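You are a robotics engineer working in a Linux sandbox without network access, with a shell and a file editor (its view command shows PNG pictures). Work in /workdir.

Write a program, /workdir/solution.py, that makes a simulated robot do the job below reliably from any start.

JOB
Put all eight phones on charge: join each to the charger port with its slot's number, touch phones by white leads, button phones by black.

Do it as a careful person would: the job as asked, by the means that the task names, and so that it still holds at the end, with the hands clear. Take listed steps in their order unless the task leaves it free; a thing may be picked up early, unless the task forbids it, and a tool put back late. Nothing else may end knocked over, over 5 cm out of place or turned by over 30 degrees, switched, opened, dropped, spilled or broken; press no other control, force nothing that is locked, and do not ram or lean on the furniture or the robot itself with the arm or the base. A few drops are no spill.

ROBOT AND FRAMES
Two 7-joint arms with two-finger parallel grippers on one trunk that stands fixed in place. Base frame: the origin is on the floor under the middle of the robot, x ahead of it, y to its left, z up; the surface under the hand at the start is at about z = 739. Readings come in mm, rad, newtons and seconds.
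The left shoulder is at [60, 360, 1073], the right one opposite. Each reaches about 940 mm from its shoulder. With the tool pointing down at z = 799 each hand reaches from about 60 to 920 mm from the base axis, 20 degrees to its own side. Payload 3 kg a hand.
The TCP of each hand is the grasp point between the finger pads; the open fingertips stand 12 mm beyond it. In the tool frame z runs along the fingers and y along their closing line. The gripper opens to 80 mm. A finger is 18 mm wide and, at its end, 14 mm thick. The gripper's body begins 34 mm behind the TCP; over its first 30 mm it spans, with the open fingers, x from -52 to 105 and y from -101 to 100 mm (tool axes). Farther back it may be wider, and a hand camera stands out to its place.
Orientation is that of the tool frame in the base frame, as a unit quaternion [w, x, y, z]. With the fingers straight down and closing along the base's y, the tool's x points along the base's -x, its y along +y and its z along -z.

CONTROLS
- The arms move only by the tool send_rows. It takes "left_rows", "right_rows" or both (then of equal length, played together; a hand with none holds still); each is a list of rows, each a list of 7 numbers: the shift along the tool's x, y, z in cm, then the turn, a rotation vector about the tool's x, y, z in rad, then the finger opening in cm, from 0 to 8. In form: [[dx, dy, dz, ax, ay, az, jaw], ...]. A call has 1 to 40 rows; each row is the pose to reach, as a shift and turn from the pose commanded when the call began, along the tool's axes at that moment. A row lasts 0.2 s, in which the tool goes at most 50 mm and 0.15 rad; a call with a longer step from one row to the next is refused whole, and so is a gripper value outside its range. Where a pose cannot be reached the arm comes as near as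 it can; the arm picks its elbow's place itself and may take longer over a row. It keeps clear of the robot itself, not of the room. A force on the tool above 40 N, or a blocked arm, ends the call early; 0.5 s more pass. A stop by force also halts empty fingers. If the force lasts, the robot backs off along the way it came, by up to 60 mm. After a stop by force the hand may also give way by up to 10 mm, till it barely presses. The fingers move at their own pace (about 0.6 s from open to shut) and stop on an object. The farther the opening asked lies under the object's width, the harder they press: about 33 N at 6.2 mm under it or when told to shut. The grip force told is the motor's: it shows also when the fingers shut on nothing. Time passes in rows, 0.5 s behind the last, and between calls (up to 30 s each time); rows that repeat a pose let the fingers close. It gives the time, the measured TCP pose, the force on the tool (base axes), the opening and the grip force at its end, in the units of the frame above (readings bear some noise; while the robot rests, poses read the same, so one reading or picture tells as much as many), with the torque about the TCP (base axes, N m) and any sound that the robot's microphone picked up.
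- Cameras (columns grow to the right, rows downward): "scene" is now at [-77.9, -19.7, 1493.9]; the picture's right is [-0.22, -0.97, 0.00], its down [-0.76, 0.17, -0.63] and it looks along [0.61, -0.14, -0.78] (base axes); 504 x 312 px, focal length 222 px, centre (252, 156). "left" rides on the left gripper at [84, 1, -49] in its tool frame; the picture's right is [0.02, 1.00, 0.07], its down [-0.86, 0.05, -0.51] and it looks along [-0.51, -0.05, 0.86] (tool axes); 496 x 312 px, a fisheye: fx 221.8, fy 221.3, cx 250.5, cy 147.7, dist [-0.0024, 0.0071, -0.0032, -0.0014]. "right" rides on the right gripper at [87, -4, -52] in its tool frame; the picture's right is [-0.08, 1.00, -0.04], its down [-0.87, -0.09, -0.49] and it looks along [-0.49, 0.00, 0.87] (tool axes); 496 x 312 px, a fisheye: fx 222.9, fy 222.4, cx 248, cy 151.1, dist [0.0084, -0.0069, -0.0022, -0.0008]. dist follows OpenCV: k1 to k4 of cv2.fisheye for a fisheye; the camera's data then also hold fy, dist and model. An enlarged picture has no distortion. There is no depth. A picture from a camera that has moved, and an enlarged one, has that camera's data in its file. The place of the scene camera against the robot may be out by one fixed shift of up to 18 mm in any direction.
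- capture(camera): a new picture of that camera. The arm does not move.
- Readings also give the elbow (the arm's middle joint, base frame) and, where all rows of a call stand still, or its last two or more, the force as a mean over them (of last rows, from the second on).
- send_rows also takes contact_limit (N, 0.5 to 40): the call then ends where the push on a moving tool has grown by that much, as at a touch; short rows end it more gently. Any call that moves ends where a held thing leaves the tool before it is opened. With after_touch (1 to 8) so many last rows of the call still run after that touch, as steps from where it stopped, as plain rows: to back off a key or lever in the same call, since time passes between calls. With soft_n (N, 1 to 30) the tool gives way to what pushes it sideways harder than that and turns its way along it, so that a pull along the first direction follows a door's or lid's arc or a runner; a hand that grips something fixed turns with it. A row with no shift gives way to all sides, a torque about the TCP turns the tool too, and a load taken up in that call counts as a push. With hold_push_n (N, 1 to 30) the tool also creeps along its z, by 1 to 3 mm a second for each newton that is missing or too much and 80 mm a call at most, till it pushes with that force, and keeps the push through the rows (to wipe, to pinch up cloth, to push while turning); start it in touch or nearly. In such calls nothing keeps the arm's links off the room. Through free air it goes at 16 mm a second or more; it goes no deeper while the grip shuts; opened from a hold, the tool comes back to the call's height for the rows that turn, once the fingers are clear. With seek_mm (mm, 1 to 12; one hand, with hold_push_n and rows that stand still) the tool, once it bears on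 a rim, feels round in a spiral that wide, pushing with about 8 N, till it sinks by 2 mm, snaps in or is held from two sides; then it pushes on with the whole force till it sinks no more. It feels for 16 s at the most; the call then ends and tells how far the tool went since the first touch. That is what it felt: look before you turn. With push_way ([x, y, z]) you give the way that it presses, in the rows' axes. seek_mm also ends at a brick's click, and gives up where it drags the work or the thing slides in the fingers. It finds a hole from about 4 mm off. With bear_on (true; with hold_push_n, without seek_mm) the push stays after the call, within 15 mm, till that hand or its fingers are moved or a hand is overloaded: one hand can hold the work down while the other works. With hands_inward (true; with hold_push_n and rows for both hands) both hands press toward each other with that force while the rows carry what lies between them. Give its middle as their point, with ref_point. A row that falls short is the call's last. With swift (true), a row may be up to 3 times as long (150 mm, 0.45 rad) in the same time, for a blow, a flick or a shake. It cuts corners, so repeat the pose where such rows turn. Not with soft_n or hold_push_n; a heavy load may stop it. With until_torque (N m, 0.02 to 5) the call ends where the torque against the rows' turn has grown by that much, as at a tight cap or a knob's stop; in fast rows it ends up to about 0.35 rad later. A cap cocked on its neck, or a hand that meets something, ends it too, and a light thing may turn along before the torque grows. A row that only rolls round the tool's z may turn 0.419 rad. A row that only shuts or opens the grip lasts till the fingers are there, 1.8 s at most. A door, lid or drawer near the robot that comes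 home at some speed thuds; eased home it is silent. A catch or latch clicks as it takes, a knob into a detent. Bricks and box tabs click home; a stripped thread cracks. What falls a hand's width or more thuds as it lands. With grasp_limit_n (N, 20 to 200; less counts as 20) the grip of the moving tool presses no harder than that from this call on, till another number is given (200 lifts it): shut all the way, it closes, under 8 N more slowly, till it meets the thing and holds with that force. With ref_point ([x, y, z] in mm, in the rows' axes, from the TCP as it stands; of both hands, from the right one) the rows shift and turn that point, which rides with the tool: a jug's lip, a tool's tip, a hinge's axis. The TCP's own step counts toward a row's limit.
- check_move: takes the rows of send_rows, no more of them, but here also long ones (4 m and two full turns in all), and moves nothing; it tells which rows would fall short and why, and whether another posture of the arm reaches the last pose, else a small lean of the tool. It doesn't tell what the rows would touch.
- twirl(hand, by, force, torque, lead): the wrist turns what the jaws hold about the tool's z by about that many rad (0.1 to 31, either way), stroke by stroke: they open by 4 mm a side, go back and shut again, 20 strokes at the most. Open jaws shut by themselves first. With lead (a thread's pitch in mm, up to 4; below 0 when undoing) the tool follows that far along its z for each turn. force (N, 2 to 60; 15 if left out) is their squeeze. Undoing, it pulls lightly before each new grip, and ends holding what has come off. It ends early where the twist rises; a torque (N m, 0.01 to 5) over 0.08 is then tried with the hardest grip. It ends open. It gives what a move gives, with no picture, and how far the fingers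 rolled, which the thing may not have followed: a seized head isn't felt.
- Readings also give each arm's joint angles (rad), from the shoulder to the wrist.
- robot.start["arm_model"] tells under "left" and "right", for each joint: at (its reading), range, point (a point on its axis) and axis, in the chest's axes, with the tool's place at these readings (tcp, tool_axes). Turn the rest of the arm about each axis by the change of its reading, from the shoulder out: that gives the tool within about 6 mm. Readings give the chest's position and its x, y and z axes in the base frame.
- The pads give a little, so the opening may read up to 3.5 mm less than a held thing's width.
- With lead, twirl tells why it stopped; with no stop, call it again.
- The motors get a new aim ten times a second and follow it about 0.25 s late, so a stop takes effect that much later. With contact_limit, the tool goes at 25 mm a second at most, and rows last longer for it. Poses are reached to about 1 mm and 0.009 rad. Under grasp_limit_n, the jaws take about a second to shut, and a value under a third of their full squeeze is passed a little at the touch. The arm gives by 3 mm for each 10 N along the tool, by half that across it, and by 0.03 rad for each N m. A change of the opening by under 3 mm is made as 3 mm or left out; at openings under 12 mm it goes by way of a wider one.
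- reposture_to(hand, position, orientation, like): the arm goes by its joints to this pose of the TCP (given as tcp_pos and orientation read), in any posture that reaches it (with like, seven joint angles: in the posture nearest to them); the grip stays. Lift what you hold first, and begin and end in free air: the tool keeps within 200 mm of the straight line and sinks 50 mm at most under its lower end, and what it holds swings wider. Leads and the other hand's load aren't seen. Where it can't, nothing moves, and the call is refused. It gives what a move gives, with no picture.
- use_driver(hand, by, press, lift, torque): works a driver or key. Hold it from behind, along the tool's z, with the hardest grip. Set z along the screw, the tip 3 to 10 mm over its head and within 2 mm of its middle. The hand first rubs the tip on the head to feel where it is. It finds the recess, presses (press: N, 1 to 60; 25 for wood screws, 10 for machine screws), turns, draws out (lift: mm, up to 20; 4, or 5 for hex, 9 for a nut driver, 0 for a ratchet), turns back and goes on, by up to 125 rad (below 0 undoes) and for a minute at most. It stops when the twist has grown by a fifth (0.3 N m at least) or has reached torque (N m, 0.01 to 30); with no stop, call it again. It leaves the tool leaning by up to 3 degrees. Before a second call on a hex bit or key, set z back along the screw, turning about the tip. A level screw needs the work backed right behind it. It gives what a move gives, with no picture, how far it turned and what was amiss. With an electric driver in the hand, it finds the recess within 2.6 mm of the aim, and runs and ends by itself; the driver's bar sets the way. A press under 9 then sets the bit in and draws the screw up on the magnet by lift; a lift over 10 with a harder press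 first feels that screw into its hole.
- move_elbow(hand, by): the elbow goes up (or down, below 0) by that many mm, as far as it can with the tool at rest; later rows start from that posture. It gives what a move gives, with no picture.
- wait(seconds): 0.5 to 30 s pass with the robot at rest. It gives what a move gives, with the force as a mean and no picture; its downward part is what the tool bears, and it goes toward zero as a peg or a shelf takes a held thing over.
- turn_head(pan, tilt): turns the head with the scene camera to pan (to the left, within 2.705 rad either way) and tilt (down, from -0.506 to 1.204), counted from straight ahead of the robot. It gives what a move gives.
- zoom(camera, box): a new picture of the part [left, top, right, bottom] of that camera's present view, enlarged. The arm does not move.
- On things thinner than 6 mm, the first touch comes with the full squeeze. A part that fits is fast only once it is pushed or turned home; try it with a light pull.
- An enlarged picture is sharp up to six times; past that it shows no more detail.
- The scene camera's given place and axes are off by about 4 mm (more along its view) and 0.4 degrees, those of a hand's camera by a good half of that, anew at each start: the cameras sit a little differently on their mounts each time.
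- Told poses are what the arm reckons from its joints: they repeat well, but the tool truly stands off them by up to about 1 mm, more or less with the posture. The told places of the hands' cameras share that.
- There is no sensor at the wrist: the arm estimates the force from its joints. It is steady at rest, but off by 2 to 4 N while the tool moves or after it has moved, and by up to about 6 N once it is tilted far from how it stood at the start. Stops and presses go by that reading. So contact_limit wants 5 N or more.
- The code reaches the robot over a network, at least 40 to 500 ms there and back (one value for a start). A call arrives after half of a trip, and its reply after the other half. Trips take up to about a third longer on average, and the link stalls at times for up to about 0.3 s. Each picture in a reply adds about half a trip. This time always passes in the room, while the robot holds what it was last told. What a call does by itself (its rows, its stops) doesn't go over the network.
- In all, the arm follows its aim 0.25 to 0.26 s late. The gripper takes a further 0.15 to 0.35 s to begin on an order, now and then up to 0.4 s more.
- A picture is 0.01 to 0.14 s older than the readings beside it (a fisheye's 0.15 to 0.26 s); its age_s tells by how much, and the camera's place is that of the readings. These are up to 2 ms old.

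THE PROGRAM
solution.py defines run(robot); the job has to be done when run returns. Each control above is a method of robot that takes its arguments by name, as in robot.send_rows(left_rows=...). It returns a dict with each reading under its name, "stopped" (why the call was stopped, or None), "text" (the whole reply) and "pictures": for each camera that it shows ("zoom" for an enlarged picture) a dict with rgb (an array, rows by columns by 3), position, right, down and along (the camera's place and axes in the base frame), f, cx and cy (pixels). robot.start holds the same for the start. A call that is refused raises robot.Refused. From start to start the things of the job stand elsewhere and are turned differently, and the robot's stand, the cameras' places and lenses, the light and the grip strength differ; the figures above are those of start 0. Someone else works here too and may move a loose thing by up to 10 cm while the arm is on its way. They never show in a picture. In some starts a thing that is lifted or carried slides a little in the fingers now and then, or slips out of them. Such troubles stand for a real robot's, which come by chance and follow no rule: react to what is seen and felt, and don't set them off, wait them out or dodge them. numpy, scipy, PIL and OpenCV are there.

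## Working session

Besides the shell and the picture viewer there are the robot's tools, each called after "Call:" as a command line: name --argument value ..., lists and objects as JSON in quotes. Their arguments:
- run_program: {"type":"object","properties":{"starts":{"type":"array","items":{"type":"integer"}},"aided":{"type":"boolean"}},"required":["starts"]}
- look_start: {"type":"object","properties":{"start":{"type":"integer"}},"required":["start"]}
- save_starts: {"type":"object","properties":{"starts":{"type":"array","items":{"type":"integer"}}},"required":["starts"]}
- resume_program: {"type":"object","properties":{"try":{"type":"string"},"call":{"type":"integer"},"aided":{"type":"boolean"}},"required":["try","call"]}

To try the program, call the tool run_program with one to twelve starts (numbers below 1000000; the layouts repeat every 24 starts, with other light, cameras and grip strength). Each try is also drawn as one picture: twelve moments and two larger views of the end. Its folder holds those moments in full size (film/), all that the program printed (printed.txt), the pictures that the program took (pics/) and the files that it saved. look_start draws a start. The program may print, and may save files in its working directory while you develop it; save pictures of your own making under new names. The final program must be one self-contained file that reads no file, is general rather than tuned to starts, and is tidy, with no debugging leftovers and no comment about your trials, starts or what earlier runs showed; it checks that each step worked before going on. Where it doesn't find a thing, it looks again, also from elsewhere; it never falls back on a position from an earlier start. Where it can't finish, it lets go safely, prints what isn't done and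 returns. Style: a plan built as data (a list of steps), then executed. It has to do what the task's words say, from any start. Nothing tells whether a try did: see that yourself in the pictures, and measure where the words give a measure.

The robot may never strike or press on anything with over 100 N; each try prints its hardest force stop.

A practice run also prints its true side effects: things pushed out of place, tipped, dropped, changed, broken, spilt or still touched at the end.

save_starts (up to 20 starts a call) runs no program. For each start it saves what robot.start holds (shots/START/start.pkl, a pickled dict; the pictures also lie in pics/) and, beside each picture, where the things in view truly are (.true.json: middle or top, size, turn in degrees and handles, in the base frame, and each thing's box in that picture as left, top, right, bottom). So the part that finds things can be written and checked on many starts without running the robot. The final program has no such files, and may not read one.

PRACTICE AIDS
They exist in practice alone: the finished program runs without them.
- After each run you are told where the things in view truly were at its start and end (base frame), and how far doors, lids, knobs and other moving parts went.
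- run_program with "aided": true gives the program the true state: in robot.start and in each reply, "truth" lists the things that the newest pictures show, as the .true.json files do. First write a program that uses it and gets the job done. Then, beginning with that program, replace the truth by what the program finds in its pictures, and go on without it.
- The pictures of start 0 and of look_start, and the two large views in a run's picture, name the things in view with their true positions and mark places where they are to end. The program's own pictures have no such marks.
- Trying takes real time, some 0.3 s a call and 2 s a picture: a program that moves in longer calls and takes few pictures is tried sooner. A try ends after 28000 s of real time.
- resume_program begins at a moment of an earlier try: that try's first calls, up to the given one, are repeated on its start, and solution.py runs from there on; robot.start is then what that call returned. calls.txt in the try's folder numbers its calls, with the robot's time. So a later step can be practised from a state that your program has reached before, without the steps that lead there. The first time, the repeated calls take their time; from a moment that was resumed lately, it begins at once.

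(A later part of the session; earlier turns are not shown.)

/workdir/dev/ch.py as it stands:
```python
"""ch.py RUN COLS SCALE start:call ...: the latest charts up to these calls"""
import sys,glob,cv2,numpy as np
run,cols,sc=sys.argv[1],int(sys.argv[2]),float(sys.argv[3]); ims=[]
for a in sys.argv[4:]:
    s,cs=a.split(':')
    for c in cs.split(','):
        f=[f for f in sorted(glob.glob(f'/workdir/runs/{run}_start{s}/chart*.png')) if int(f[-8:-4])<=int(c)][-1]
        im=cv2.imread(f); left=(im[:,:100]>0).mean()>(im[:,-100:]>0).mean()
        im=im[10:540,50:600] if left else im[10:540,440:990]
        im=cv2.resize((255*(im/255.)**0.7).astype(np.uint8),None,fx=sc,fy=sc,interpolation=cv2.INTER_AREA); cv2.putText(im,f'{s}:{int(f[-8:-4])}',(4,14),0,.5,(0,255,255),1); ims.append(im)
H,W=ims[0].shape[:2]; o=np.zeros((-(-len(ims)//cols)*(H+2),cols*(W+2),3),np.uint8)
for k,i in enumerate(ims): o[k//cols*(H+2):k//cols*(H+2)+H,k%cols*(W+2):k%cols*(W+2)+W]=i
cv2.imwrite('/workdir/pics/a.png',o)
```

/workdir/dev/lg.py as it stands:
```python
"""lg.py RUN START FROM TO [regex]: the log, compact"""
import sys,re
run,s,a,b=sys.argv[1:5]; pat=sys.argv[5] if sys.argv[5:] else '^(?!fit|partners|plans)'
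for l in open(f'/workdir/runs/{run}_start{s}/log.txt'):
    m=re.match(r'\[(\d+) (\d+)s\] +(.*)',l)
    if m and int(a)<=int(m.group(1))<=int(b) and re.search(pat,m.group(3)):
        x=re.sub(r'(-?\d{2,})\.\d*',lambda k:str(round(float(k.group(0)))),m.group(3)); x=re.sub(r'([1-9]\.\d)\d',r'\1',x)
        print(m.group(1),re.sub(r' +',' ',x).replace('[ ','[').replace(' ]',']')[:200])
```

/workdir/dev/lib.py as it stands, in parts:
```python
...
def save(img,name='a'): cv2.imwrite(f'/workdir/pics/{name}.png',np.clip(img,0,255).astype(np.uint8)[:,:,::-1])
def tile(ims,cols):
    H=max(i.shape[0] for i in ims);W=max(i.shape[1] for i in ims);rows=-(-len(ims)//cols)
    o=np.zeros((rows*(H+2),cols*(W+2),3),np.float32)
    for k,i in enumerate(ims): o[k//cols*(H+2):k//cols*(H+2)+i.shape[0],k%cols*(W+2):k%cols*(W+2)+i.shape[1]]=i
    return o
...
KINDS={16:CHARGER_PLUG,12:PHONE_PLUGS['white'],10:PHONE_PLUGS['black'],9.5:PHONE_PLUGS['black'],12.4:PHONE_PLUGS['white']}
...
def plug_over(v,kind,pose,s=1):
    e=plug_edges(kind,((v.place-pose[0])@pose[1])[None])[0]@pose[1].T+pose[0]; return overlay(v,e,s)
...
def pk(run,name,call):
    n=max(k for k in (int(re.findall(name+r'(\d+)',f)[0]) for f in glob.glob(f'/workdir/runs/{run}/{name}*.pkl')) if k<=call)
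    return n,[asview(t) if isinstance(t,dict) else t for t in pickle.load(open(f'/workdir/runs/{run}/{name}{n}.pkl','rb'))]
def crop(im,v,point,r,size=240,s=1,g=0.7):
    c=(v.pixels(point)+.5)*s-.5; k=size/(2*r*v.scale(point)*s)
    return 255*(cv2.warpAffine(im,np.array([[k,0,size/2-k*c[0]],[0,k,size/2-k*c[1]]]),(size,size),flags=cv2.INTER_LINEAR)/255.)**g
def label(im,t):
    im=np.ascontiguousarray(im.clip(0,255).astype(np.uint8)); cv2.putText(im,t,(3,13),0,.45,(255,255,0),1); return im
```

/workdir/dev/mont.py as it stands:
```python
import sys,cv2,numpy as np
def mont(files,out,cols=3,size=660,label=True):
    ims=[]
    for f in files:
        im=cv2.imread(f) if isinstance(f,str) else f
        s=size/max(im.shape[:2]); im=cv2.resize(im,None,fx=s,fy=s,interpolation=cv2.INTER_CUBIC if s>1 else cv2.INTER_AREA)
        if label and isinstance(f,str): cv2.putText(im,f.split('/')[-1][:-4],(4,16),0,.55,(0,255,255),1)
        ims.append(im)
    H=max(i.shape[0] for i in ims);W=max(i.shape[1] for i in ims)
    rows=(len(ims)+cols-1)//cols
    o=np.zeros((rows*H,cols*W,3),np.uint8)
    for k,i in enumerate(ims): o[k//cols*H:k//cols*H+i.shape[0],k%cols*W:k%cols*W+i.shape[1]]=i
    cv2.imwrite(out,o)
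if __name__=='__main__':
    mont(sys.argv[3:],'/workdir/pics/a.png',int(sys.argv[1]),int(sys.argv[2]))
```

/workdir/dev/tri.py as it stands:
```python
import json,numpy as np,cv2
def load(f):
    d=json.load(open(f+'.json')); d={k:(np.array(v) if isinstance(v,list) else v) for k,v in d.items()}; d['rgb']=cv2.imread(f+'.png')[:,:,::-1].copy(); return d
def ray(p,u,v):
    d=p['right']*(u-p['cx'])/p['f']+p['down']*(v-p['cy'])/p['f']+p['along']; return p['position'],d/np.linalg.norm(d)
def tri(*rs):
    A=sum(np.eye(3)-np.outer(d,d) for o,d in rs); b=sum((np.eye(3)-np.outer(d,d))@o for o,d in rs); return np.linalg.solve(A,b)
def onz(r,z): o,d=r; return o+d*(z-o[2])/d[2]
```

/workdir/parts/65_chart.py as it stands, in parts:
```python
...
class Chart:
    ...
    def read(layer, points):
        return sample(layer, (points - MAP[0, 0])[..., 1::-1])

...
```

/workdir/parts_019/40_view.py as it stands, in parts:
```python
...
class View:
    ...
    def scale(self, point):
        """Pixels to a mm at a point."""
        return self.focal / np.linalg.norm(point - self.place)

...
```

Call:
run_program --starts '[3,1]'

```text
start 3: the program ran to its end; ended at 515 s after 342 calls; force stops 0; side effects: none; picture: runs/021_start3/film.png
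truly, at the start (base frame, mm): charging lead middle [568.0, 219.0, 740.0]; charger plug middle [548.0, 110.0, 742.0], turned -179.0 degrees; phone plug middle [590.0, 112.0, 742.0], turned -179.0 degrees; charging lead middle [700.0, 258.0, 740.0]; charger plug middle [633.0, 169.0, 742.0], turned 154.0 degrees; phone plug middle [672.0, 152.0, 742.0], turned 154.0 degrees; charging lead middle [560.0, -445.0, 740.0]; charger plug middle [533.0, -343.0, 742.0], turned 2.0 degrees; phone plug middle [569.0, -333.0, 742.0], turned 0.0 degrees; charging lead middle [755.0, -395.0, 740.0]; charger plug middle [708.0, -295.0, 742.0], turned 14.0 degrees; phone plug middle [749.0, -286.0, 742.0], turned 14.0 degrees; charging lead middle [405.0, 166.0, 740.0]; charger plug middle [399.0, 56.0, 742.0], turned -172.0 degrees; phone plug middle [441.0, 59.0, 742.0], turned -172.0 degrees; charging lead middle [508.0, 285.0, 740.0]
truly, at the end (base frame, mm): charging lead middle [568.0, 219.0, 740.0]; charger plug middle [548.0, 110.0, 742.0], turned -179.0 degrees; phone plug middle [590.0, 112.0, 742.0], turned -179.0 degrees; charging lead middle [700.0, 258.0, 740.0]; charger plug middle [633.0, 169.0, 742.0], turned 154.0 degrees; phone plug middle [672.0, 152.0, 742.0], turned 154.0 degrees; charging lead middle [560.0, -445.0, 740.0]; charger plug middle [533.0, -343.0, 742.0], turned 2.0 degrees; phone plug middle [569.0, -333.0, 742.0], turned 0.0 degrees; charging lead middle [755.0, -395.0, 740.0]; charger plug middle [708.0, -295.0, 742.0], turned 14.0 degrees; phone plug middle [749.0, -286.0, 742.0], turned 14.0 degrees; charging lead middle [556.0, -179.0, 841.0]; charger plug middle [498.0, -182.0, 779.0], turned -94.0 degrees; phone plug middle [589.0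, -215.0, 876.0], turned 176.0 degrees; charging lead middle [523.0, -124.0, 853.0]

start 1: the program ran to its end; ended at 395 s after 290 calls; force stops 0; side effects: none; picture: runs/021_start1/film.png
truly, at the start (base frame, mm): charging lead middle [444.0, 23.0, 751.0]; charger plug middle [474.0, -92.0, 752.0], turned -158.0 degrees; phone plug middle [513.0, -51.0, 752.0], turned -161.0 degrees; charging lead middle [627.0, 1.0, 750.0]; phone plug middle [700.0, -80.0, 752.0], turned -149.0 degrees; charging lead middle [526.0, -615.0, 750.0]; charger plug middle [498.0, -508.0, 752.0], turned 4.0 degrees; phone plug middle [540.0, -506.0, 752.0], turned 4.0 degrees; charging lead middle [678.0, -606.0, 750.0]; charger plug middle [644.0, -501.0, 752.0], turned 7.0 degrees; phone plug middle [686.0, -497.0, 752.0], turned 7.0 degrees; charging lead middle [324.0, -30.0, 750.0]; charger plug middle [293.0, -136.0, 752.0], turned 175.0 degrees; phone plug middle [335.0, -142.0, 753.0], turned 175.0 degrees; charging lead middle [416.0, 43.0, 751.0]; charger plug middle [387.0, -63.0, 752.0], turned 172.0 degrees
truly, at the end (base frame, mm): charging lead middle [370.0, -152.0, 761.0]; charger plug middle [473.0, -112.0, 756.0], turned 82.0 degrees; phone plug middle [461.0, -101.0, 754.0], turned 134.0 degrees; charging lead middle [627.0, 1.0, 750.0]; charger plug middle [665.0, -103.0, 752.0], turned -149.0 degrees; phone plug middle [700.0, -80.0, 752.0], turned -149.0 degrees; charging lead middle [526.0, -615.0, 750.0]; charger plug middle [498.0, -508.0, 752.0], turned 4.0 degrees; phone plug middle [540.0, -506.0, 752.0], turned 4.0 degrees; charging lead middle [678.0, -606.0, 750.0]; charger plug middle [644.0, -501.0, 752.0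], turned 7.0 degrees; phone plug middle [686.0, -497.0, 752.0], turned 7.0 degrees; charging lead middle [507.0, -395.0, 837.0]; charger plug middle [456.0, -389.0, 790.0], turned -87.0 degrees; phone plug middle [549.0, -410.0, 885.0], turned 93.0 degrees; charging lead middle [454.0, -263.0, 777.0]
Not done: connect 7 1
```

```bash
cd /workdir && python dev/sum.py 021; python dev/lg.py 021 3 30 190 '^(?!plans|partners|  push|push)'
```

```text
1 (389s): #8@35 REFUSED@66+ C r P #7@190 r C !284:GONE
3 (507s): #8@38 C r P #7@192 C P
38 calibrated 110 0.14 14 [1.3 -2.1 -9.6 0.73 -1.3 1.3 0.66 -0.36 0.21 -0.15 -1.2 -0.85 2.1 0.67 0.03 0.06 0.13 0.02 0.19 0.27] [505 -77 738] -0.07
38 calibrated 113 0.14 1 [0.03 0.01 0.07 -0.09 -1.3 1.3 0.68 -0.36 0.23 -0.14 -1.2 -0.6 2.2 0.92 -0.03 0.26 0.05 0. 0.11 0.11] [505 -77 738] -0.07
38 STEP connect 8 1
46 plugs [(16, -113, 113, -80, 0.98), (16, -30, 245, -86, 0.97), (9.5, -72, 122, -78, 0.96), (9.5, 13, 248, -86, 0.94), (9.5, -42, 3, -92, 0.8)]
46 far end [-90 185 0.]
46 front 16 [-113 113 4.5] -80 [(0, 15), (0, 16), (0, 20), (0, 20), (0, 22)]
49 reach left black 16 [-113 111 4.5] -80 hold -2.0 0 -0.10 to [-98 113 452]
54 fit 52 16 0.53 [0.48 0.26 -2.0] [0. 0. 1.3]
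54 fit 52 16 0.53 [0.27 -0.01 -1.7] [0.46 -1.1 0.08]
54 lies black 16 0.53 [-113 113 5.6] [-79 -1.1 0.46]
57 touch 0.71 [-0.09 -0.21 0.7]
59 closed left None 15 28 [-0.21 0.19 -0.4]
72 offered [-120 39 435] 15 [0.02 -0.28 0.43 2.3 1.5 1.4 -1.1]
76 fit 76 16 0.52 [0.17 0.16 0.] [0. 0. -1.5]
77 fit 77 16 0.48 [-1.1 0.48 -0.] [0. 0. -0.96]
79 closed right 16 16 28 [2.4 -2.4 -0.6]
99 watch 1.4 [15 176 159] [-0.79 0.58 1.1 2.4 2.1 0.54 1.2]
101 mouth [0.19 0.2 0.3] 0.70
101 mouth [0.25 0.21 0.59] 0.71
101 fit 100 16 0.37 [-0.46 0.92 1.1] [0. -4.3 -1.6]
105 mouth [-0.29 -0.14 -0.02] 0.67
105 mouth [0.14 -0.25 0.34] 0.67
105 fit 104 16 0.42 [-0. -0.58 -0.05] [0. 1.4 1.0]
108 probe (0, 0) 2.7 [-0.21 0.09 9.4] [-0.74 -0.17 -2.7]
112 SEATED 16 (0, 0) 9.2 16 [-0.35 -0.23 -9.2]
126 plugs [(16, -30, 245, -86, 0.97), (9.5, -136, 96, 122, 0.97), (9.5, 12, 248, -86, 0.95)]
126 free end [-136 96 4.5] 122 off [-46 -89 4.5]
126 front 9.5 [-136 96 4.5] 122 [(0, 27), (0, 23), (0, 16), (0, 16), (0, 10)]
128 reach left black 9.5 [-137 98 4.5] 122 hold -2.0 0 -0.10 to [-98 113 247]
133 fit 131 9.5 0.30 [0.05 -0.26 -0.25] [-0. -0. -0.23]
133 fit 131 9.5 0.47 [0.01 -0.6 0.72] [27 5.1 1.7]
133 lies black 9.5 0.47 [-135 96 6.7] [124 5.1 27]
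136 touch 0.81 [-0.83 0.44 -0.4]
138 closed left None 12 27 [-0.41 0.07 -0.5]
146 offered [-120 39 230] 12 [-1.5 -0.37 1.9 2.3 1.6 1.5 -1.5]
151 fit 151 9.5 0.33 [0.88 2.1 0.] [0. 0. 5.]
152 fit 152 9.5 0.39 [0.26 0.2 0.] [0. 0. 1.3]
154 closed right 9.5 12 28 [1.2 -3.1 0.3]
168 watch 1.4 [120 57 256] [-0.1 0.57 0.73 1.7 0.1 0.88 -1.3]
170 mouth [3.6 0.04 -1.4] 0.69
170 mouth [-0.57 -1.9 -1.3] 0.61
170 fit 169 9.5 0.34 [0.23 -0.67 -1.8] [-0. -4.8 3.5]
173 mouth [0.91 -0.13 -0.12] 0.68
173 mouth [-0.4 -1.8 -1.1] 0.61
173 fit 172 9.5 0.32 [0.73 -0.41 2.0] [-0. 4.6 0.1]
176 probe (0, 0) 4.5 [-0.13 0.39 4.5] [0.28 -0.48 -4.5]
181 rock [0. 1. 0.] 11 [-2.2 3.6 14]
182 rock [-0. -1. -0.] 11 [-0.06 2.3 13]
183 rock [1. 0. 0.] 11 [-0.54 2.0 13]
184 rock [-1. -0. -0.] 12 [-0.72 0.25 11]
187 SEATED 9.5 (0, 0) 16 22 [1.0 -0.1 -16]
```

```bash
cd /workdir && cat > dev/fv.py <<'EOF'
"""fv.py RUN COLS SIZE start:call,call ...: fit pictures with overlays"""
exec(open('/workdir/dev/lib.py').read())
run,cols,size=sys.argv[1],int(sys.argv[2]),int(sys.argv[3]); ims=[]; raw=sys.argv[-1]=='raw'
for a in sys.argv[4:len(sys.argv)-raw]:
    s,cs=a.split(':')
    for c in cs.split(','):
        n,d=pk(f'{run}_start{s}','fit',int(c)); *views,w,found,pose,lim=d; k=KINDS[w]
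        for v in views:
            mid=found[0]-3*found[1][:,0]; sc=max(1,size/(2*27*v.scale(mid)))
            im=cv2.resize(v.picture['rgb'],None,fx=sc,fy=sc,interpolation=cv2.INTER_CUBIC) if raw else plug_over(v,k,found,sc)
            ims.append(label(crop(im,v,mid,27,size,sc),f'{s}:{n} {v.scale(mid):.1f}'))
save(tile(ims,cols))
EOF
python dev/fv.py 021 6 230 3:76,77,100,104,131,169,172 3:240,330 1:165; python dev/lg.py 021 1 60 300 'REFUSED|  from|from|lies|closed|free end|SEATED|no route|edge'
```

```text
66 REFUSED reposture_to it found no way there; nothing moved
66 from left [-0.61 0.23 1.7 1.8 -0.23 1.3 -1.4] to [-0.45 -0.25 1.3 1.8 0.26 1.4 -1.2] [-103 181 436]
68 REFUSED reposture_to it found no way there; nothing moved
68 from left [-0.7 0.18 1.8 1.8 -0.16 1.4 -0.97] to [-0.43 -0.4 1.2 1.8 0.39 1.4 -0.99] [-109 187 435]
70 REFUSED reposture_to it found no way there; nothing moved
70 from left [-0.83 0.24 1.9 1.8 -0.22 1.3 -0.53] to [-0.46 -0.52 1.2 1.8 0.49 1.4 -0.63] [-114 194 435]
82 closed right 16 15 40 [1.1 -1.3 -0.5]
113 SEATED 16 (0, 0) 9.5 14 [0.11 0.32 -9.5]
127 free end [-115 103 4.5] 114 off [-25 -82 4.5]
135 lies black 9.5 0.49 [-114 104 3.5] [112 3.3 88]
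140 closed left None 8.6 39 [0.15 -0.91 1.6]
155 closed right 9.5 8.6 39 [2.1 -1.0 -1.6]
185 SEATED 9.5 (0, 0) 14 12 [0.12 0.3 -14]
202 lies black 16 0.56 [-53 212 4.5] [-101 -1.8 3.1]
207 closed left None 15 39 [0.66 -0.74 0.5]
227 closed right 16 15 39 [3.0 -1.6 -1.]
263 SEATED 16 (0, 0) 8.8 18 [-0.2 -0.75 -8.8]
276 free end [-101 9.9 4.5] 94 off [-11 -205 4.5]
276 no route 20 [0.02 0.22 0.96 1.6 -0.28 1.5 -0.48] [0.65 0.77 0.57 1.6 -0.52 0.77 -0.01]
276 no route 20 [0.02 0.22 0.96 1.6 -0.28 1.5 -0.48] [0.65 0.77 0.57 1.6 -0.52 0.77 -0.01]
284 lies black 9.5 0.05 [-102 13 9.7] [94 0. 0.]
```

View /workdir/pics/a.png

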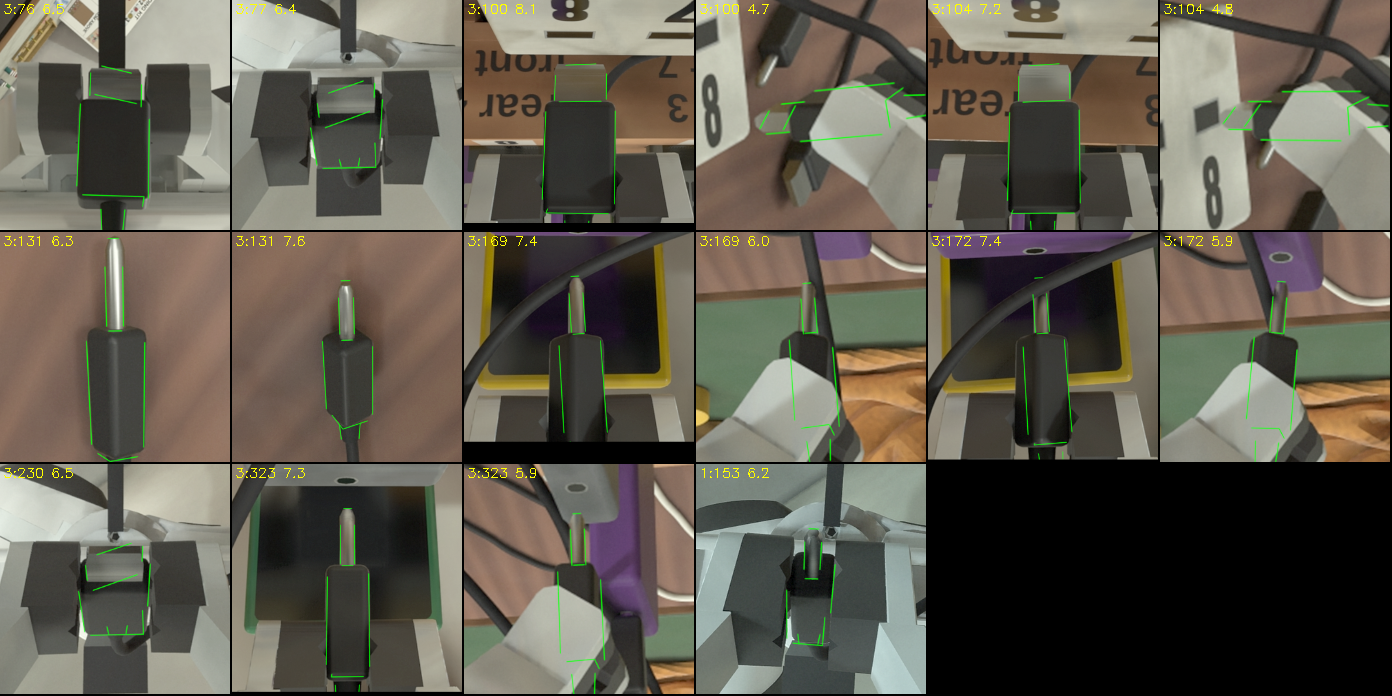

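```bash
cd /workdir && python dev/ch.py 021 4 0.62 1:50,130,199,280 && cp pics/a.png pics/b.png && python dev/fv.py 021 4 340 1:284 raw && python - <<'EOF'
exec(open('dev/lib.py').read())
a=cv2.imread('pics/a.png')[:,:,::-1]; b=cv2.imread('pics/b.png')[:,:,::-1]
n,d=pk('021_start1','after',270); im=cv2.resize(d[0].picture['rgb'],(340,340))
a=a.copy(); a[:340,684:1024]=im
f=sorted(glob.glob('runs/021_start1/film/*'))[-1]; e=cv2.imread(f)[:,:,::-1]; print(e.shape); a[:340,1026:1366]=cv2.resize(e[60:260,220:420],(340,340))
save(tile([b,a],1))
EOF
```

```text
(400, 640, 3)
```

```bash
cd /workdir && wc -l parts/* && ls dev && ls -d RUN* runs 2>/dev/null | tail -5; ls
```

```text
  132 parts/10_head.py
   48 parts/15_dev.py
   64 parts/20_model.py
   92 parts/30_kin.py
  126 parts/40_view.py
  314 parts/50_arm.py
   94 parts/60_station.py
  165 parts/65_chart.py
  441 parts/70_handle.py
  291 parts/80_job.py
 1767 total
base.py
bkin.py
ch.py
fv.py
ins.py
kin.py
last.sh
lg.py
lib.py
mk.py
mont.py
plan.py
plugs.pkl
reach.py
sh.py
show.py
sub.py
sum.py
t_collect.py
t_gap.py
t_meet.py
t_one.py
t_way.py
tri.py
x_close.py
x_two.py
runs
dev
parts
parts_017
parts_018
parts_019
pics
runs
shots
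solution.py
start0
```

View /workdir/pics/a.png

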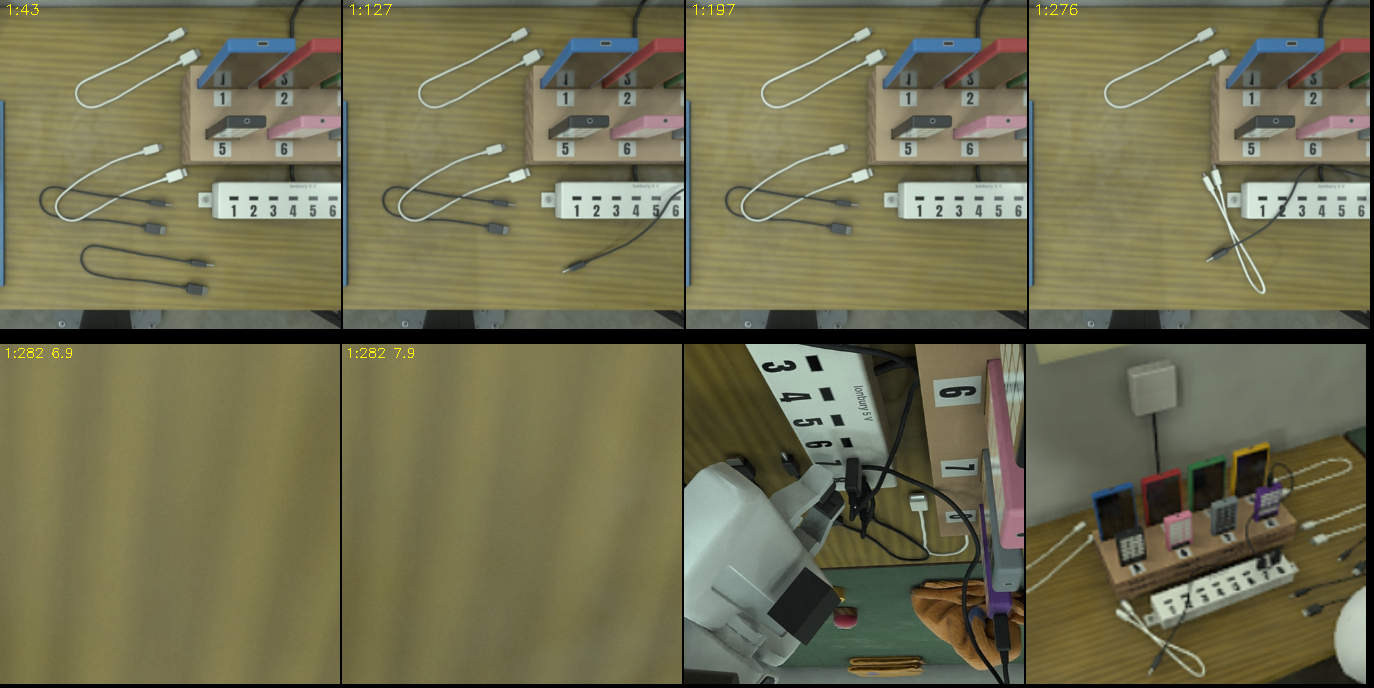

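```bash
cd /workdir && cat parts/10_head.py parts/15_dev.py parts/20_model.py parts/30_kin.py parts/40_view.py
```

```text
"""Put eight phones on charge: each lead goes into its charger port, then into its phone.

Lengths are in mm. Places are given in the bench frame: its origin lies on the bench
under the middle of the charger's ports, x runs toward the rack, y to the left, z up.
"""
from dataclasses import dataclass, replace
from itertools import islice

import cv2
import numpy as np
from scipy.optimize import least_squares
from scipy.sparse.csgraph import dijkstra
from scipy.spatial.transform import Rotation

# ---------------------------------------------------------------- geometry

EX, EY, EZ = np.eye(3)
DOWN = np.diag([-1.0, 1.0, -1.0])


def vec(*values):
    return np.array(values, float)


def unit(v):
    return v / (np.linalg.norm(v, axis=-1, keepdims=True) + 1e-12)


def turn(rotvec):
    return Rotation.from_rotvec(rotvec).as_matrix()


def rotvec_of(matrix):
    return Rotation.from_matrix(matrix).as_rotvec()


def heading(angle):
    return np.stack([np.cos(angle), np.sin(angle), np.zeros_like(angle)], -1)


def bearing(way):
    return np.arctan2(way[1], way[0])


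def attitude(camera_side, lift):
    """Tool axes with the camera toward a heading, raised (or lowered) by an angle."""
    return turn(EZ * (camera_side - np.pi)) @ turn(EY * lift) @ DOWN


def plumb(tool):
    """The tool's axes, turned the shortest way till the fingers point down."""
    return turn(unit(np.cross(tool[:, 2], -EZ)) * np.arccos(np.clip(-tool[2, 2], -1, 1))) @ tool


def in_steps(poses, shift, twist):
    """The poses with others between them, at most that many mm and rad apart."""
    track = [poses[0]]
    for (start, was), (end, tool) in zip(poses, poses[1:]):
        change = rotvec_of(was.T @ tool)
        count = int(np.ceil(max(1, np.linalg.norm(end - start) / shift, np.linalg.norm(change) / twist)))
        track += [(start + (end - start) * share, was @ turn(change * share))
                  for share in np.arange(1, count + 1) / count]
    return track


def shifted(pose, shift):
    return pose[0] + shift, pose[1]


def raised(pose, height):
    return shifted(pose, height * EZ)


def nested(outer, inner):
    return outer[0] + outer[1] @ inner[0], outer[1] @ inner[1]


def relative(pose, outer):
    return (pose[0] - outer[0]) @ outer[1], outer[1].T @ pose[1]


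def holding(pose, held):
    """The tool's pose that gives a held thing this pose."""
    tool = pose[1] @ held[1].T
    return pose[0] - tool @ held[0], tool


def wrapped(angle):
    return (angle + np.pi) % (2 * np.pi) - np.pi


def grid(*axes):
    return np.stack(np.meshgrid(*axes, indexing="ij"), -1).astype(float)


def span(half, step):
    count = int(round(half / step))
    return np.arange(-count, count + 1) * float(step)


def ring(corners):
    return np.stack([corners, np.roll(corners, -1, 0)], 1)


def oblong(depth, width):
    corners = [(1, 1), (1, 0), (1, -1), (0, -1), (-1, -1), (-1, 0), (-1, 1), (0, 1)]
    return ring(np.array([(x * depth / 2, y * width / 2, 0) for x, y in corners]))


def circle(diameter):
    return ring(heading(np.arange(12) * np.pi / 6) * diameter / 2)


def box(low, high):
    """An obstacle is a row of its middle, its half sides and the radius by which it is padded."""
    return np.r_[np.add(low, high) / 2, np.subtract(high, low) / 2, 0]


def ball(middle, radius):
    return np.r_[middle, 0, 0, 0, radius]


def gap(centres, radii, obstacles):
    """Smallest distance of each set of spheres (..., n, 3) from the obstacles."""
    gaps = [np.linalg.norm((np.abs(centres - row[:3]) - row[3:6]).clip(0), axis=-1) - row[6] for row in obstacles]
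    return (np.min(gaps, 0) - radii).min(-1)


class Setback(Exception):
    """A step did not work; it may be tried again."""


import pickle, time  # dev
np.set_printoptions(precision=2, suppress=True, linewidth=200)  # dev
LOG = []  # dev
CALLS = [0, 0.0]  # dev
def note(*a):  # dev
    LOG.append(f"[{CALLS[0]} {CALLS[1]:.0f}s] " + " ".join(f"{x:.2f}" if isinstance(x, (float, np.floating)) else str(x) for x in a))  # dev
    if CALLS[0]: open("log.txt", "w").write("\n".join(LOG) + "\n")  # dev
    elif 'STEP' not in LOG[-1]: print(LOG[-1])  # dev
def keep(name, thing):  # dev
    if CALLS[0]: pickle.dump([{k: v for k, v in t.__dict__.items() if k != "blurred"} if isinstance(t, View) else t for t in thing] if isinstance(thing, tuple) else thing, open(f"{name}.pkl", "wb"))  # dev
class Counting:  # dev
    def __init__(self, robot): self._r = robot  # dev
    def __getattr__(self, n):  # dev
        v = getattr(self._r, n)  # dev
        if n in ("start", "Refused"): return v  # dev
        def f(**k):  # dev
            CALLS[0] += 1  # dev
            try: r = v(**k)  # dev
            except self._r.Refused as e: note("REFUSED", n, str(e)[:150]); raise  # dev
            CALLS[1] = r.get("clock", CALLS[1])  # dev
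            with open("trace.pkl", "ab") as out: pickle.dump((CALLS[0], n, k, {a: b for a, b in r.items() if a != "pictures"}), out)  # dev
            for p in (r.get("pictures") or {}).values(): p["call"] = CALLS[0]  # dev
            if r.get("stopped") and "contact_limit" not in k: note("STOPPED", n, r["stopped"])  # dev
            if r.get("heard") and r["heard"] != "snap": note("HEARD", n, r["heard"])  # dev
            return r  # dev
        return f  # dev
RESUME = None  # dev
def snapshot(job, index):  # dev
    start = {k: v for k, v in job.robot.start.items() if k not in ("truth", "text")}  # dev
    start["pictures"] = {n: dict(p, rgb=p["rgb"].shape) for n, p in start["pictures"].items()}  # dev
    keep(f"state{CALLS[0]}", dict(index=index, start=start, job={k: v for k, v in job.__dict__.items() if k not in ("robot", "arms", "left", "right")},  # dev
         arms={a.name: {k: v for k, v in a.__dict__.items() if k not in ("robot", "other", "reply", "linkage", "random", "lens")} for a in job.arms}))  # dev
def dev_start(robot):  # dev
    robot = Counting(robot)  # dev
    if not RESUME: return robot, Job(robot), 0  # dev
    import base64  # dev
    state, now = pickle.loads(base64.b64decode(RESUME[1])), robot.start  # dev
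    for p in state["start"]["pictures"].values(): p["rgb"] = np.zeros(p["rgb"], np.uint8)  # dev
    robot.start = state["start"]  # dev
    job = Job(robot)  # dev
    job.__dict__.update(state["job"])  # dev
    CALLS[:] = RESUME[0], now["clock"]  # dev
    for a in job.arms:  # dev
        a.__dict__.update(state["arms"][a.name])  # dev
        a.reply = now if "left_tcp_pos" in now else robot.wait(seconds=0.5)  # dev
        a.set_frame(a.frame)  # dev
        a.jaw = min(a.opening, 80)  # dev
    return robot, job, state["index"]  # dev
# ---------------------------------------------------------------- the equipment

BENCH_HEIGHT = 739.0
BENCH_TOP = np.array([[-180, -458], [308, 450]], float)
CHARGER_TOP = 30.0
PORTS = {n: vec(0, 135 - 30 * n, CHARGER_TOP) for n in range(1, 9)}
SOCKETS = {n: vec(164, 220 - 88 * n, 161) if n <= 4 else vec(92, 572 - 88 * n, 127)
           for n in range(1, 9)}

CHARGER = [box((-31, -128, 0), (25, 128, 30)), box((-14, -152, 0), (12, 152, 7))]
RACK = box((53, -179, 0), (199, 179, 55))
PHONES = [box((84, -158, 0), (100, 158, 127)), box((157, -170, 0), (171, 170, 161))]
MAINS_CORD = box((20, -8, 0), (310, 8, 12))
FIXTURES = [*CHARGER, RACK, *PHONES,
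            box((294, -2000, 0), (900, 2000, 2000)),    # wall
            box((265, -50, 180), (900, 50, 300)),       # wall outlet
            box((-200, 448, 0), (900, 2000, 25)),       # the neighbour's mat
            box((150, 500, 0), (900, 2000, 330)),       # the neighbour's board
            box((-400, -2000, 0), (900, -540, 90))]     # things on the next table
WITH_CORDS = [*FIXTURES, box((-40, -130, 0), (60, 130, 130)), box((30, -160, 0), (190, 160, 230))]

BODY, SLEEVE, CORD = 24.0, 8.0, 365.0
BODY_ROUND = 1.3


@dataclass(eq=False)
class Kind:
    """A kind of plug. Its frame lies where the pin leaves the body, with x toward the tip."""
    width: float
    thick: float
    pin_width: float
    pin_thick: float
    pin_round: float
    pin: float
    rim: np.ndarray


CHARGER_PLUG = Kind(16, 9, 12, 4.5, 0, 9, np.vstack([oblong(5.6, 13.2), oblong(7, 14.6)]))
PHONE_PLUGS = {"white": Kind(12.5, 7, 8.3, 2.6, 0, 6, np.vstack([oblong(3.4, 9), oblong(5.2, 10.8)])),
               "black": Kind(9.5, 9, 3.3, 3.3, 1.65, 14, np.vstack([circle(4.4), circle(6.2)]))}
COLOURS = {n: "white" if n <= 4 else "black" for n in SOCKETS}
LANDMARKS = ([(place, CHARGER_PLUG.rim) for place in PORTS.values()]
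             + [(place, PHONE_PLUGS[COLOURS[n]].rim) for n, place in SOCKETS.items()])


@dataclass(eq=False)
class Plug:
    """A plug that lies on the bench."""
    kind: Kind
    colour: str
    place: np.ndarray
    yaw: float
    likeness: float = 1.0
    pitch: float = 0.0
    roll: float = 0.0

    @property
    def pose(self):
        return self.place, turn(EZ * self.yaw) @ turn(EY * self.pitch) @ turn(EX * self.roll)

    def at(self, ahead):
        return self.place + ahead * heading(self.yaw)


# ---------------------------------------------------------------- the arm's shape and reach

def hand_spheres():
    """Rows of x, y, z, radius in the tool frame that cover the gripper, opened for a plug."""
    body = [(x, y, z, 5) for y in np.linspace(-97, 97, 17)
            for x, z in ((-14, -39), (14, -39), (-21, -62), (21, -62), (-20, -115), (20, -115))]
    back_box = [(-50, y, z, 2) for y in (-16, 0, 16) for z in (-53, -70, -86)]
    camera = [(93, 0, -63, 20), (68, 0, -78, 9), (48, 0, -88, 9)]
    wrist = [(0, 0, z, 50) for z in (-135, -170, -207, -240)] + [(0, -62, -138, 30)]
    fingers = [(x, side * y, z, 2) for side in (-1, 1) for x in (-7, 7)
               for y, z in ((10, 10), (23, 10), (23, -6), (35, -24))]
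    return np.array(fingers + body + back_box + camera + wrist, float)


HAND = hand_spheres()


def placed(spheres, position, axes):
    return position[..., None, :] + spheres[:, :3] @ np.swapaxes(axes, -1, -2)


def hand_gap(pose, obstacles):
    return gap(placed(HAND, *pose), HAND[:, 3], obstacles)


class Linkage:
    """Forward and inverse kinematics of one arm, for many postures at once."""

    LINK_RADII = vec(70, 70, 62, 62, 62, 62, 58, 58, 36, 36, 52, 52)

    def __init__(self, model, chest, frame):
        origin, axes = frame
        self.zero = np.array(model["at"])
        self.low, self.high = np.array(model["range"]).T
        self.points = (np.array(model["point"]) + chest - origin) @ axes
        self.axes = unit(np.array(model["axis"]) @ axes)
        self.tcp = (np.array(model["tcp"]) + chest - origin) @ axes
        self.tool = axes.T @ np.array(model["tool_axes"]).T
        self.cross = [np.cross(np.eye(3), axis) for axis in self.axes]

    def forward(self, q):
        """TCP, tool axes, joint places and joint axes of the postures q (n, 7)."""
        rot, shift = np.tile(np.eye(3), (len(q), 1, 1)), np.zeros((len(q), 3))
        points, axes = [], []
        for i, cross in enumerate(self.cross):
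            points.append(rot @ self.points[i] + shift)
            axes.append(rot @ self.axes[i])
            angle = (q[:, i] - self.zero[i])[:, None, None]
            rot = rot @ (np.eye(3) + np.sin(angle) * cross + (1 - np.cos(angle)) * (cross @ cross))
            shift = points[-1] - rot @ self.points[i]
        return rot @ self.tcp + shift, rot @ self.tool, np.stack(points, 1), np.stack(axes, 1)

    def pose(self, q):
        return tuple(part[0] for part in self.forward(q[None])[:2])

    def inverse(self, q, position, tool=None, steps=15, ease=0.0):
        """Postures near q that reach the pose, and which of them do.

        Without tool axes only the place counts; ease draws the joints off their ends.
        """
        weight = 0.0 if tool is None else 0.3
        for step in range(steps):
            tcp, now, points, axes = self.forward(q)
            twist = 0 * tcp if tool is None else rotvec_of(tool @ np.swapaxes(now, 1, 2))
            error = np.hstack([(position - tcp) / 1000, twist * weight])
            jac_t = np.concatenate([np.cross(axes, tcp[:, None] - points) / 1000, axes * weight], 2)
            jac = np.swapaxes(jac_t, 1, 2)
            drift = np.exp(8 * (self.low - q)) - np.exp(8 * (q - self.high))
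            drift *= (ease if step < steps - 6 else 0) / (np.abs(drift).max(1, keepdims=True) + 0.03)
            rest = error[..., None] - jac @ drift[..., None]
            change = drift + (jac_t @ np.linalg.solve(jac @ jac_t + 1e-5 * np.eye(6), rest))[..., 0]
            change /= np.maximum(1, np.abs(change).max(1, keepdims=True) / 0.3)
            q = np.clip(q + change, self.low + 0.01, self.high - 0.01)
        return q, np.linalg.norm(error, axis=1) < 3e-4

    def strain(self, q):
        return (np.exp(6 * (self.low - q)) + np.exp(6 * (q - self.high))).sum(-1)

    def link_centres(self, points, axes):
        """Centres of the spheres that cover the arm from the shoulder to the wrist."""
        shoulder, elbow, wrist = points[:, 1], points[:, 3], points[:, 5]
        fore = axes[:, 4] * np.sign(np.sum(axes[:, 4] * (wrist - elbow), 1, keepdims=True))
        side = axes[:, 5]
        return np.stack([
            shoulder + 60 * axes[:, 1], shoulder - 60 * axes[:, 1],
            0.6 * shoulder + 0.4 * points[:, 2], 0.3 * shoulder + 0.7 * points[:, 2],
            elbow + 50 * axes[:, 3], elbow - 50 * axes[:, 3],
            wrist - 290 * fore, wrist - 220 * fore,
            wrist - 150 * fore + 70 * side, wrist - 80 * fore + 85 * side,
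            wrist + 78 * side, wrist], 1)


# ---------------------------------------------------------------- pictures

def sample(image, pixels):
    """The image's values between its pixels, for columns and rows (..., 2)."""
    flat = pixels.reshape(-1, 2).astype(np.float32)
    padded = np.resize(flat, (-(-len(flat) // 1024), 1024, 2))
    values = cv2.remap(image, padded, None, cv2.INTER_LINEAR, borderMode=cv2.BORDER_REPLICATE)
    return values.reshape(-1, *image.shape[2:])[:len(flat)].reshape(pixels.shape[:-1] + image.shape[2:])


class View:
    """An undistorted picture whose camera is placed in a given frame."""

    def __init__(self, picture, frame, mount_error=np.zeros(6)):
        origin, axes = frame
        told = np.column_stack([picture["right"], picture["down"], picture["along"]])
        self.picture = picture
        self.axes = axes.T @ told @ turn(mount_error[3:])
        self.place = (picture["position"] + told @ mount_error[:3] - origin) @ axes
        self.focal = picture["f"]
        self.middle = vec(picture["cx"], picture["cy"]) - 0.5
        self.size = vec(*picture["rgb"].shape[1::-1])
        self.blurred = {}

    def pixels(self, points):
        seen = (points - self.place) @ self.axes
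        return self.middle + self.focal * seen[..., :2] / np.maximum(seen[..., 2:], 1)

    def shows(self, points, border=1):
        pixels = self.pixels(points)
        return ((pixels >= border) & (pixels <= self.size - 1 - border)).all(-1)

    def scale(self, point):
        """Pixels to a mm at a point."""
        return self.focal / np.linalg.norm(point - self.place)

    def at_pixels(self, pixels, blur):
        if blur not in self.blurred:
            self.blurred[blur] = cv2.GaussianBlur(self.picture["rgb"].astype(np.float32), (0, 0), blur)
        return sample(self.blurred[blur], pixels)

    def colours(self, points):
        return self.at_pixels(self.pixels(points), 0.7)

    def edge_fit(self, edges, blur):
        """From 0 to 1: how plainly the colour changes across each edge (..., 2, 3)."""
        blur = 1.5 ** round(np.log(np.clip(blur, 1, 12)) / np.log(1.5))
        ends = self.pixels(edges)
        run = ends[..., 1:, :] - ends[..., :1, :]
        across = unit(run[..., ::-1] * (1, -1)) * blur
        along = ends[..., :1, :] + run * vec(0.125, 0.375, 0.625, 0.875)[:, None]
        sides = [np.sqrt(self.at_pixels(along + way * across, blur)) for way in (-1, 1)]
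        step = np.linalg.norm((sides[0] - sides[1]).mean(-2), axis=-1)
        return step / (step + 1.5)

    def nearest_steps(self, edges):
        """For each edge: the pixel near its middle where the colour steps, and the way across, by its worth."""
        ends = self.pixels(edges)
        run = ends[:, 1] - ends[:, 0]
        across, offsets = unit(run[:, ::-1] * (1, -1)), span(5, 0.25)
        along = ends[:, :1] + run[:, None] * np.linspace(0.05, 0.95, 16)[:, None]
        profiles = self.at_pixels(along[:, None] + offsets[:, None, None] * across[:, None, None], 0.7).mean(2)
        steps = np.linalg.norm(profiles[:, 8:] - profiles[:, :-8], axis=-1)
        peak = (steps - 0.6 * steps.max(1, keepdims=True)).clip(0) + 1e-9
        strength = np.ptp(steps, axis=1) * np.linalg.norm(run, axis=1).clip(0, 30) / 30
        worth = strength / np.hypot(strength, 20) * self.shows(edges.mean(1), 6)
        return ends.mean(1) + across * (peak @ offsets[4:-4] / peak.sum(1))[:, None], across * worth[:, None]


def fit_outline(views, outline, limits, reach):
    """The values within their limits whose outline lies best on the views' edges, and how well.

    outline maps a view and values (n, k) to edges (n, m, 2, 3); reach tells how many mm it may be off.
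    """
    random = np.random.default_rng(0)
    tries = random.uniform(-1, 1, (500 * len(limits), len(limits)))
    centre = outline(views[0], tries[:1] * 0).mean((0, 1, 2))
    for width in np.geomspace(max(reach / 12, 0.3), 0.04, 4 * len(limits)):
        scores = np.mean([view.edge_fit(outline(view, tries * limits), width * view.scale(centre))
                          for view in views], (0, 2))
        best = tries[np.argsort(-scores)[:20]]
        base, one, another = best[random.integers(20, size=(3, 250))]
        jitter = random.normal(0, width / reach, base.shape)
        tries = np.vstack([best, np.clip(base + 0.6 * (one - another) + jitter, -1, 1)])

    def misses(shares, steps):
        middles = [view.pixels(outline(view, shares[None] * limits)[0]).mean(1) for view in views]
        return np.concatenate([*(((middle - pixel) * across).sum(1)
                                 for middle, (pixel, across) in zip(middles, steps)), 0.5 * shares])

    shares = best[0]
    for _ in range(3):
        steps = [view.nearest_steps(outline(view, shares[None] * limits)[0]) for view in views]
        shares = least_squares(misses, shares, args=(steps,), loss="cauchy", f_scale=0.5).x
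    global LAST; LAST = misses(shares, steps)  # dev
    return shares * limits, scores.max()


def charger_pattern(step):
    """The charger's top from above: white, with dark ports and numbers, on a darker bench."""
    x, y = np.moveaxis(grid(span(42, step), span(150, step)), -1, 0)
    off_port = np.where(np.abs(y) < 120, np.abs(y % 30 - 15), 99)
    pattern = np.where((np.abs(x + 3) < 27) & (np.abs(y) < 127), 1.0, 0.25)
    pattern[(np.abs(x) < 3) & (off_port < 6.5)] = 0.1
    pattern[(np.abs(x + 18) < 9) & (off_port < 4.5)] = 0.4
    return cv2.GaussianBlur(pattern.astype(np.float32), (0, 0), 0.8)


def match_charger(view, around, reach, yaws, rises, step):
    """Likeness, and the bench frame within the view's frame, of the best match."""
    pattern = charger_pattern(step)
    plane = grid(span(reach[0] + 42, step), span(reach[1] + 150, step), [CHARGER_TOP])[:, :, 0]
    best = (-1.0, None)
    for yaw in yaws:
        axes = turn(EZ * yaw)
        for rise in rises:
            points = plane @ axes.T + around + rise * EZ
            whiteness = view.colours(points).min(-1)
            likeness = cv2.matchTemplate(whiteness, pattern, cv2.TM_CCOEFF_NORMED)
            i, j = np.unravel_index(likeness.argmax(), likeness.shape)
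            top = points[i + pattern.shape[0] // 2, j + pattern.shape[1] // 2]
            if likeness[i, j] > best[0] and view.shows(top):
                best = (float(likeness[i, j]), (top - CHARGER_TOP * EZ, axes))
    return best
```

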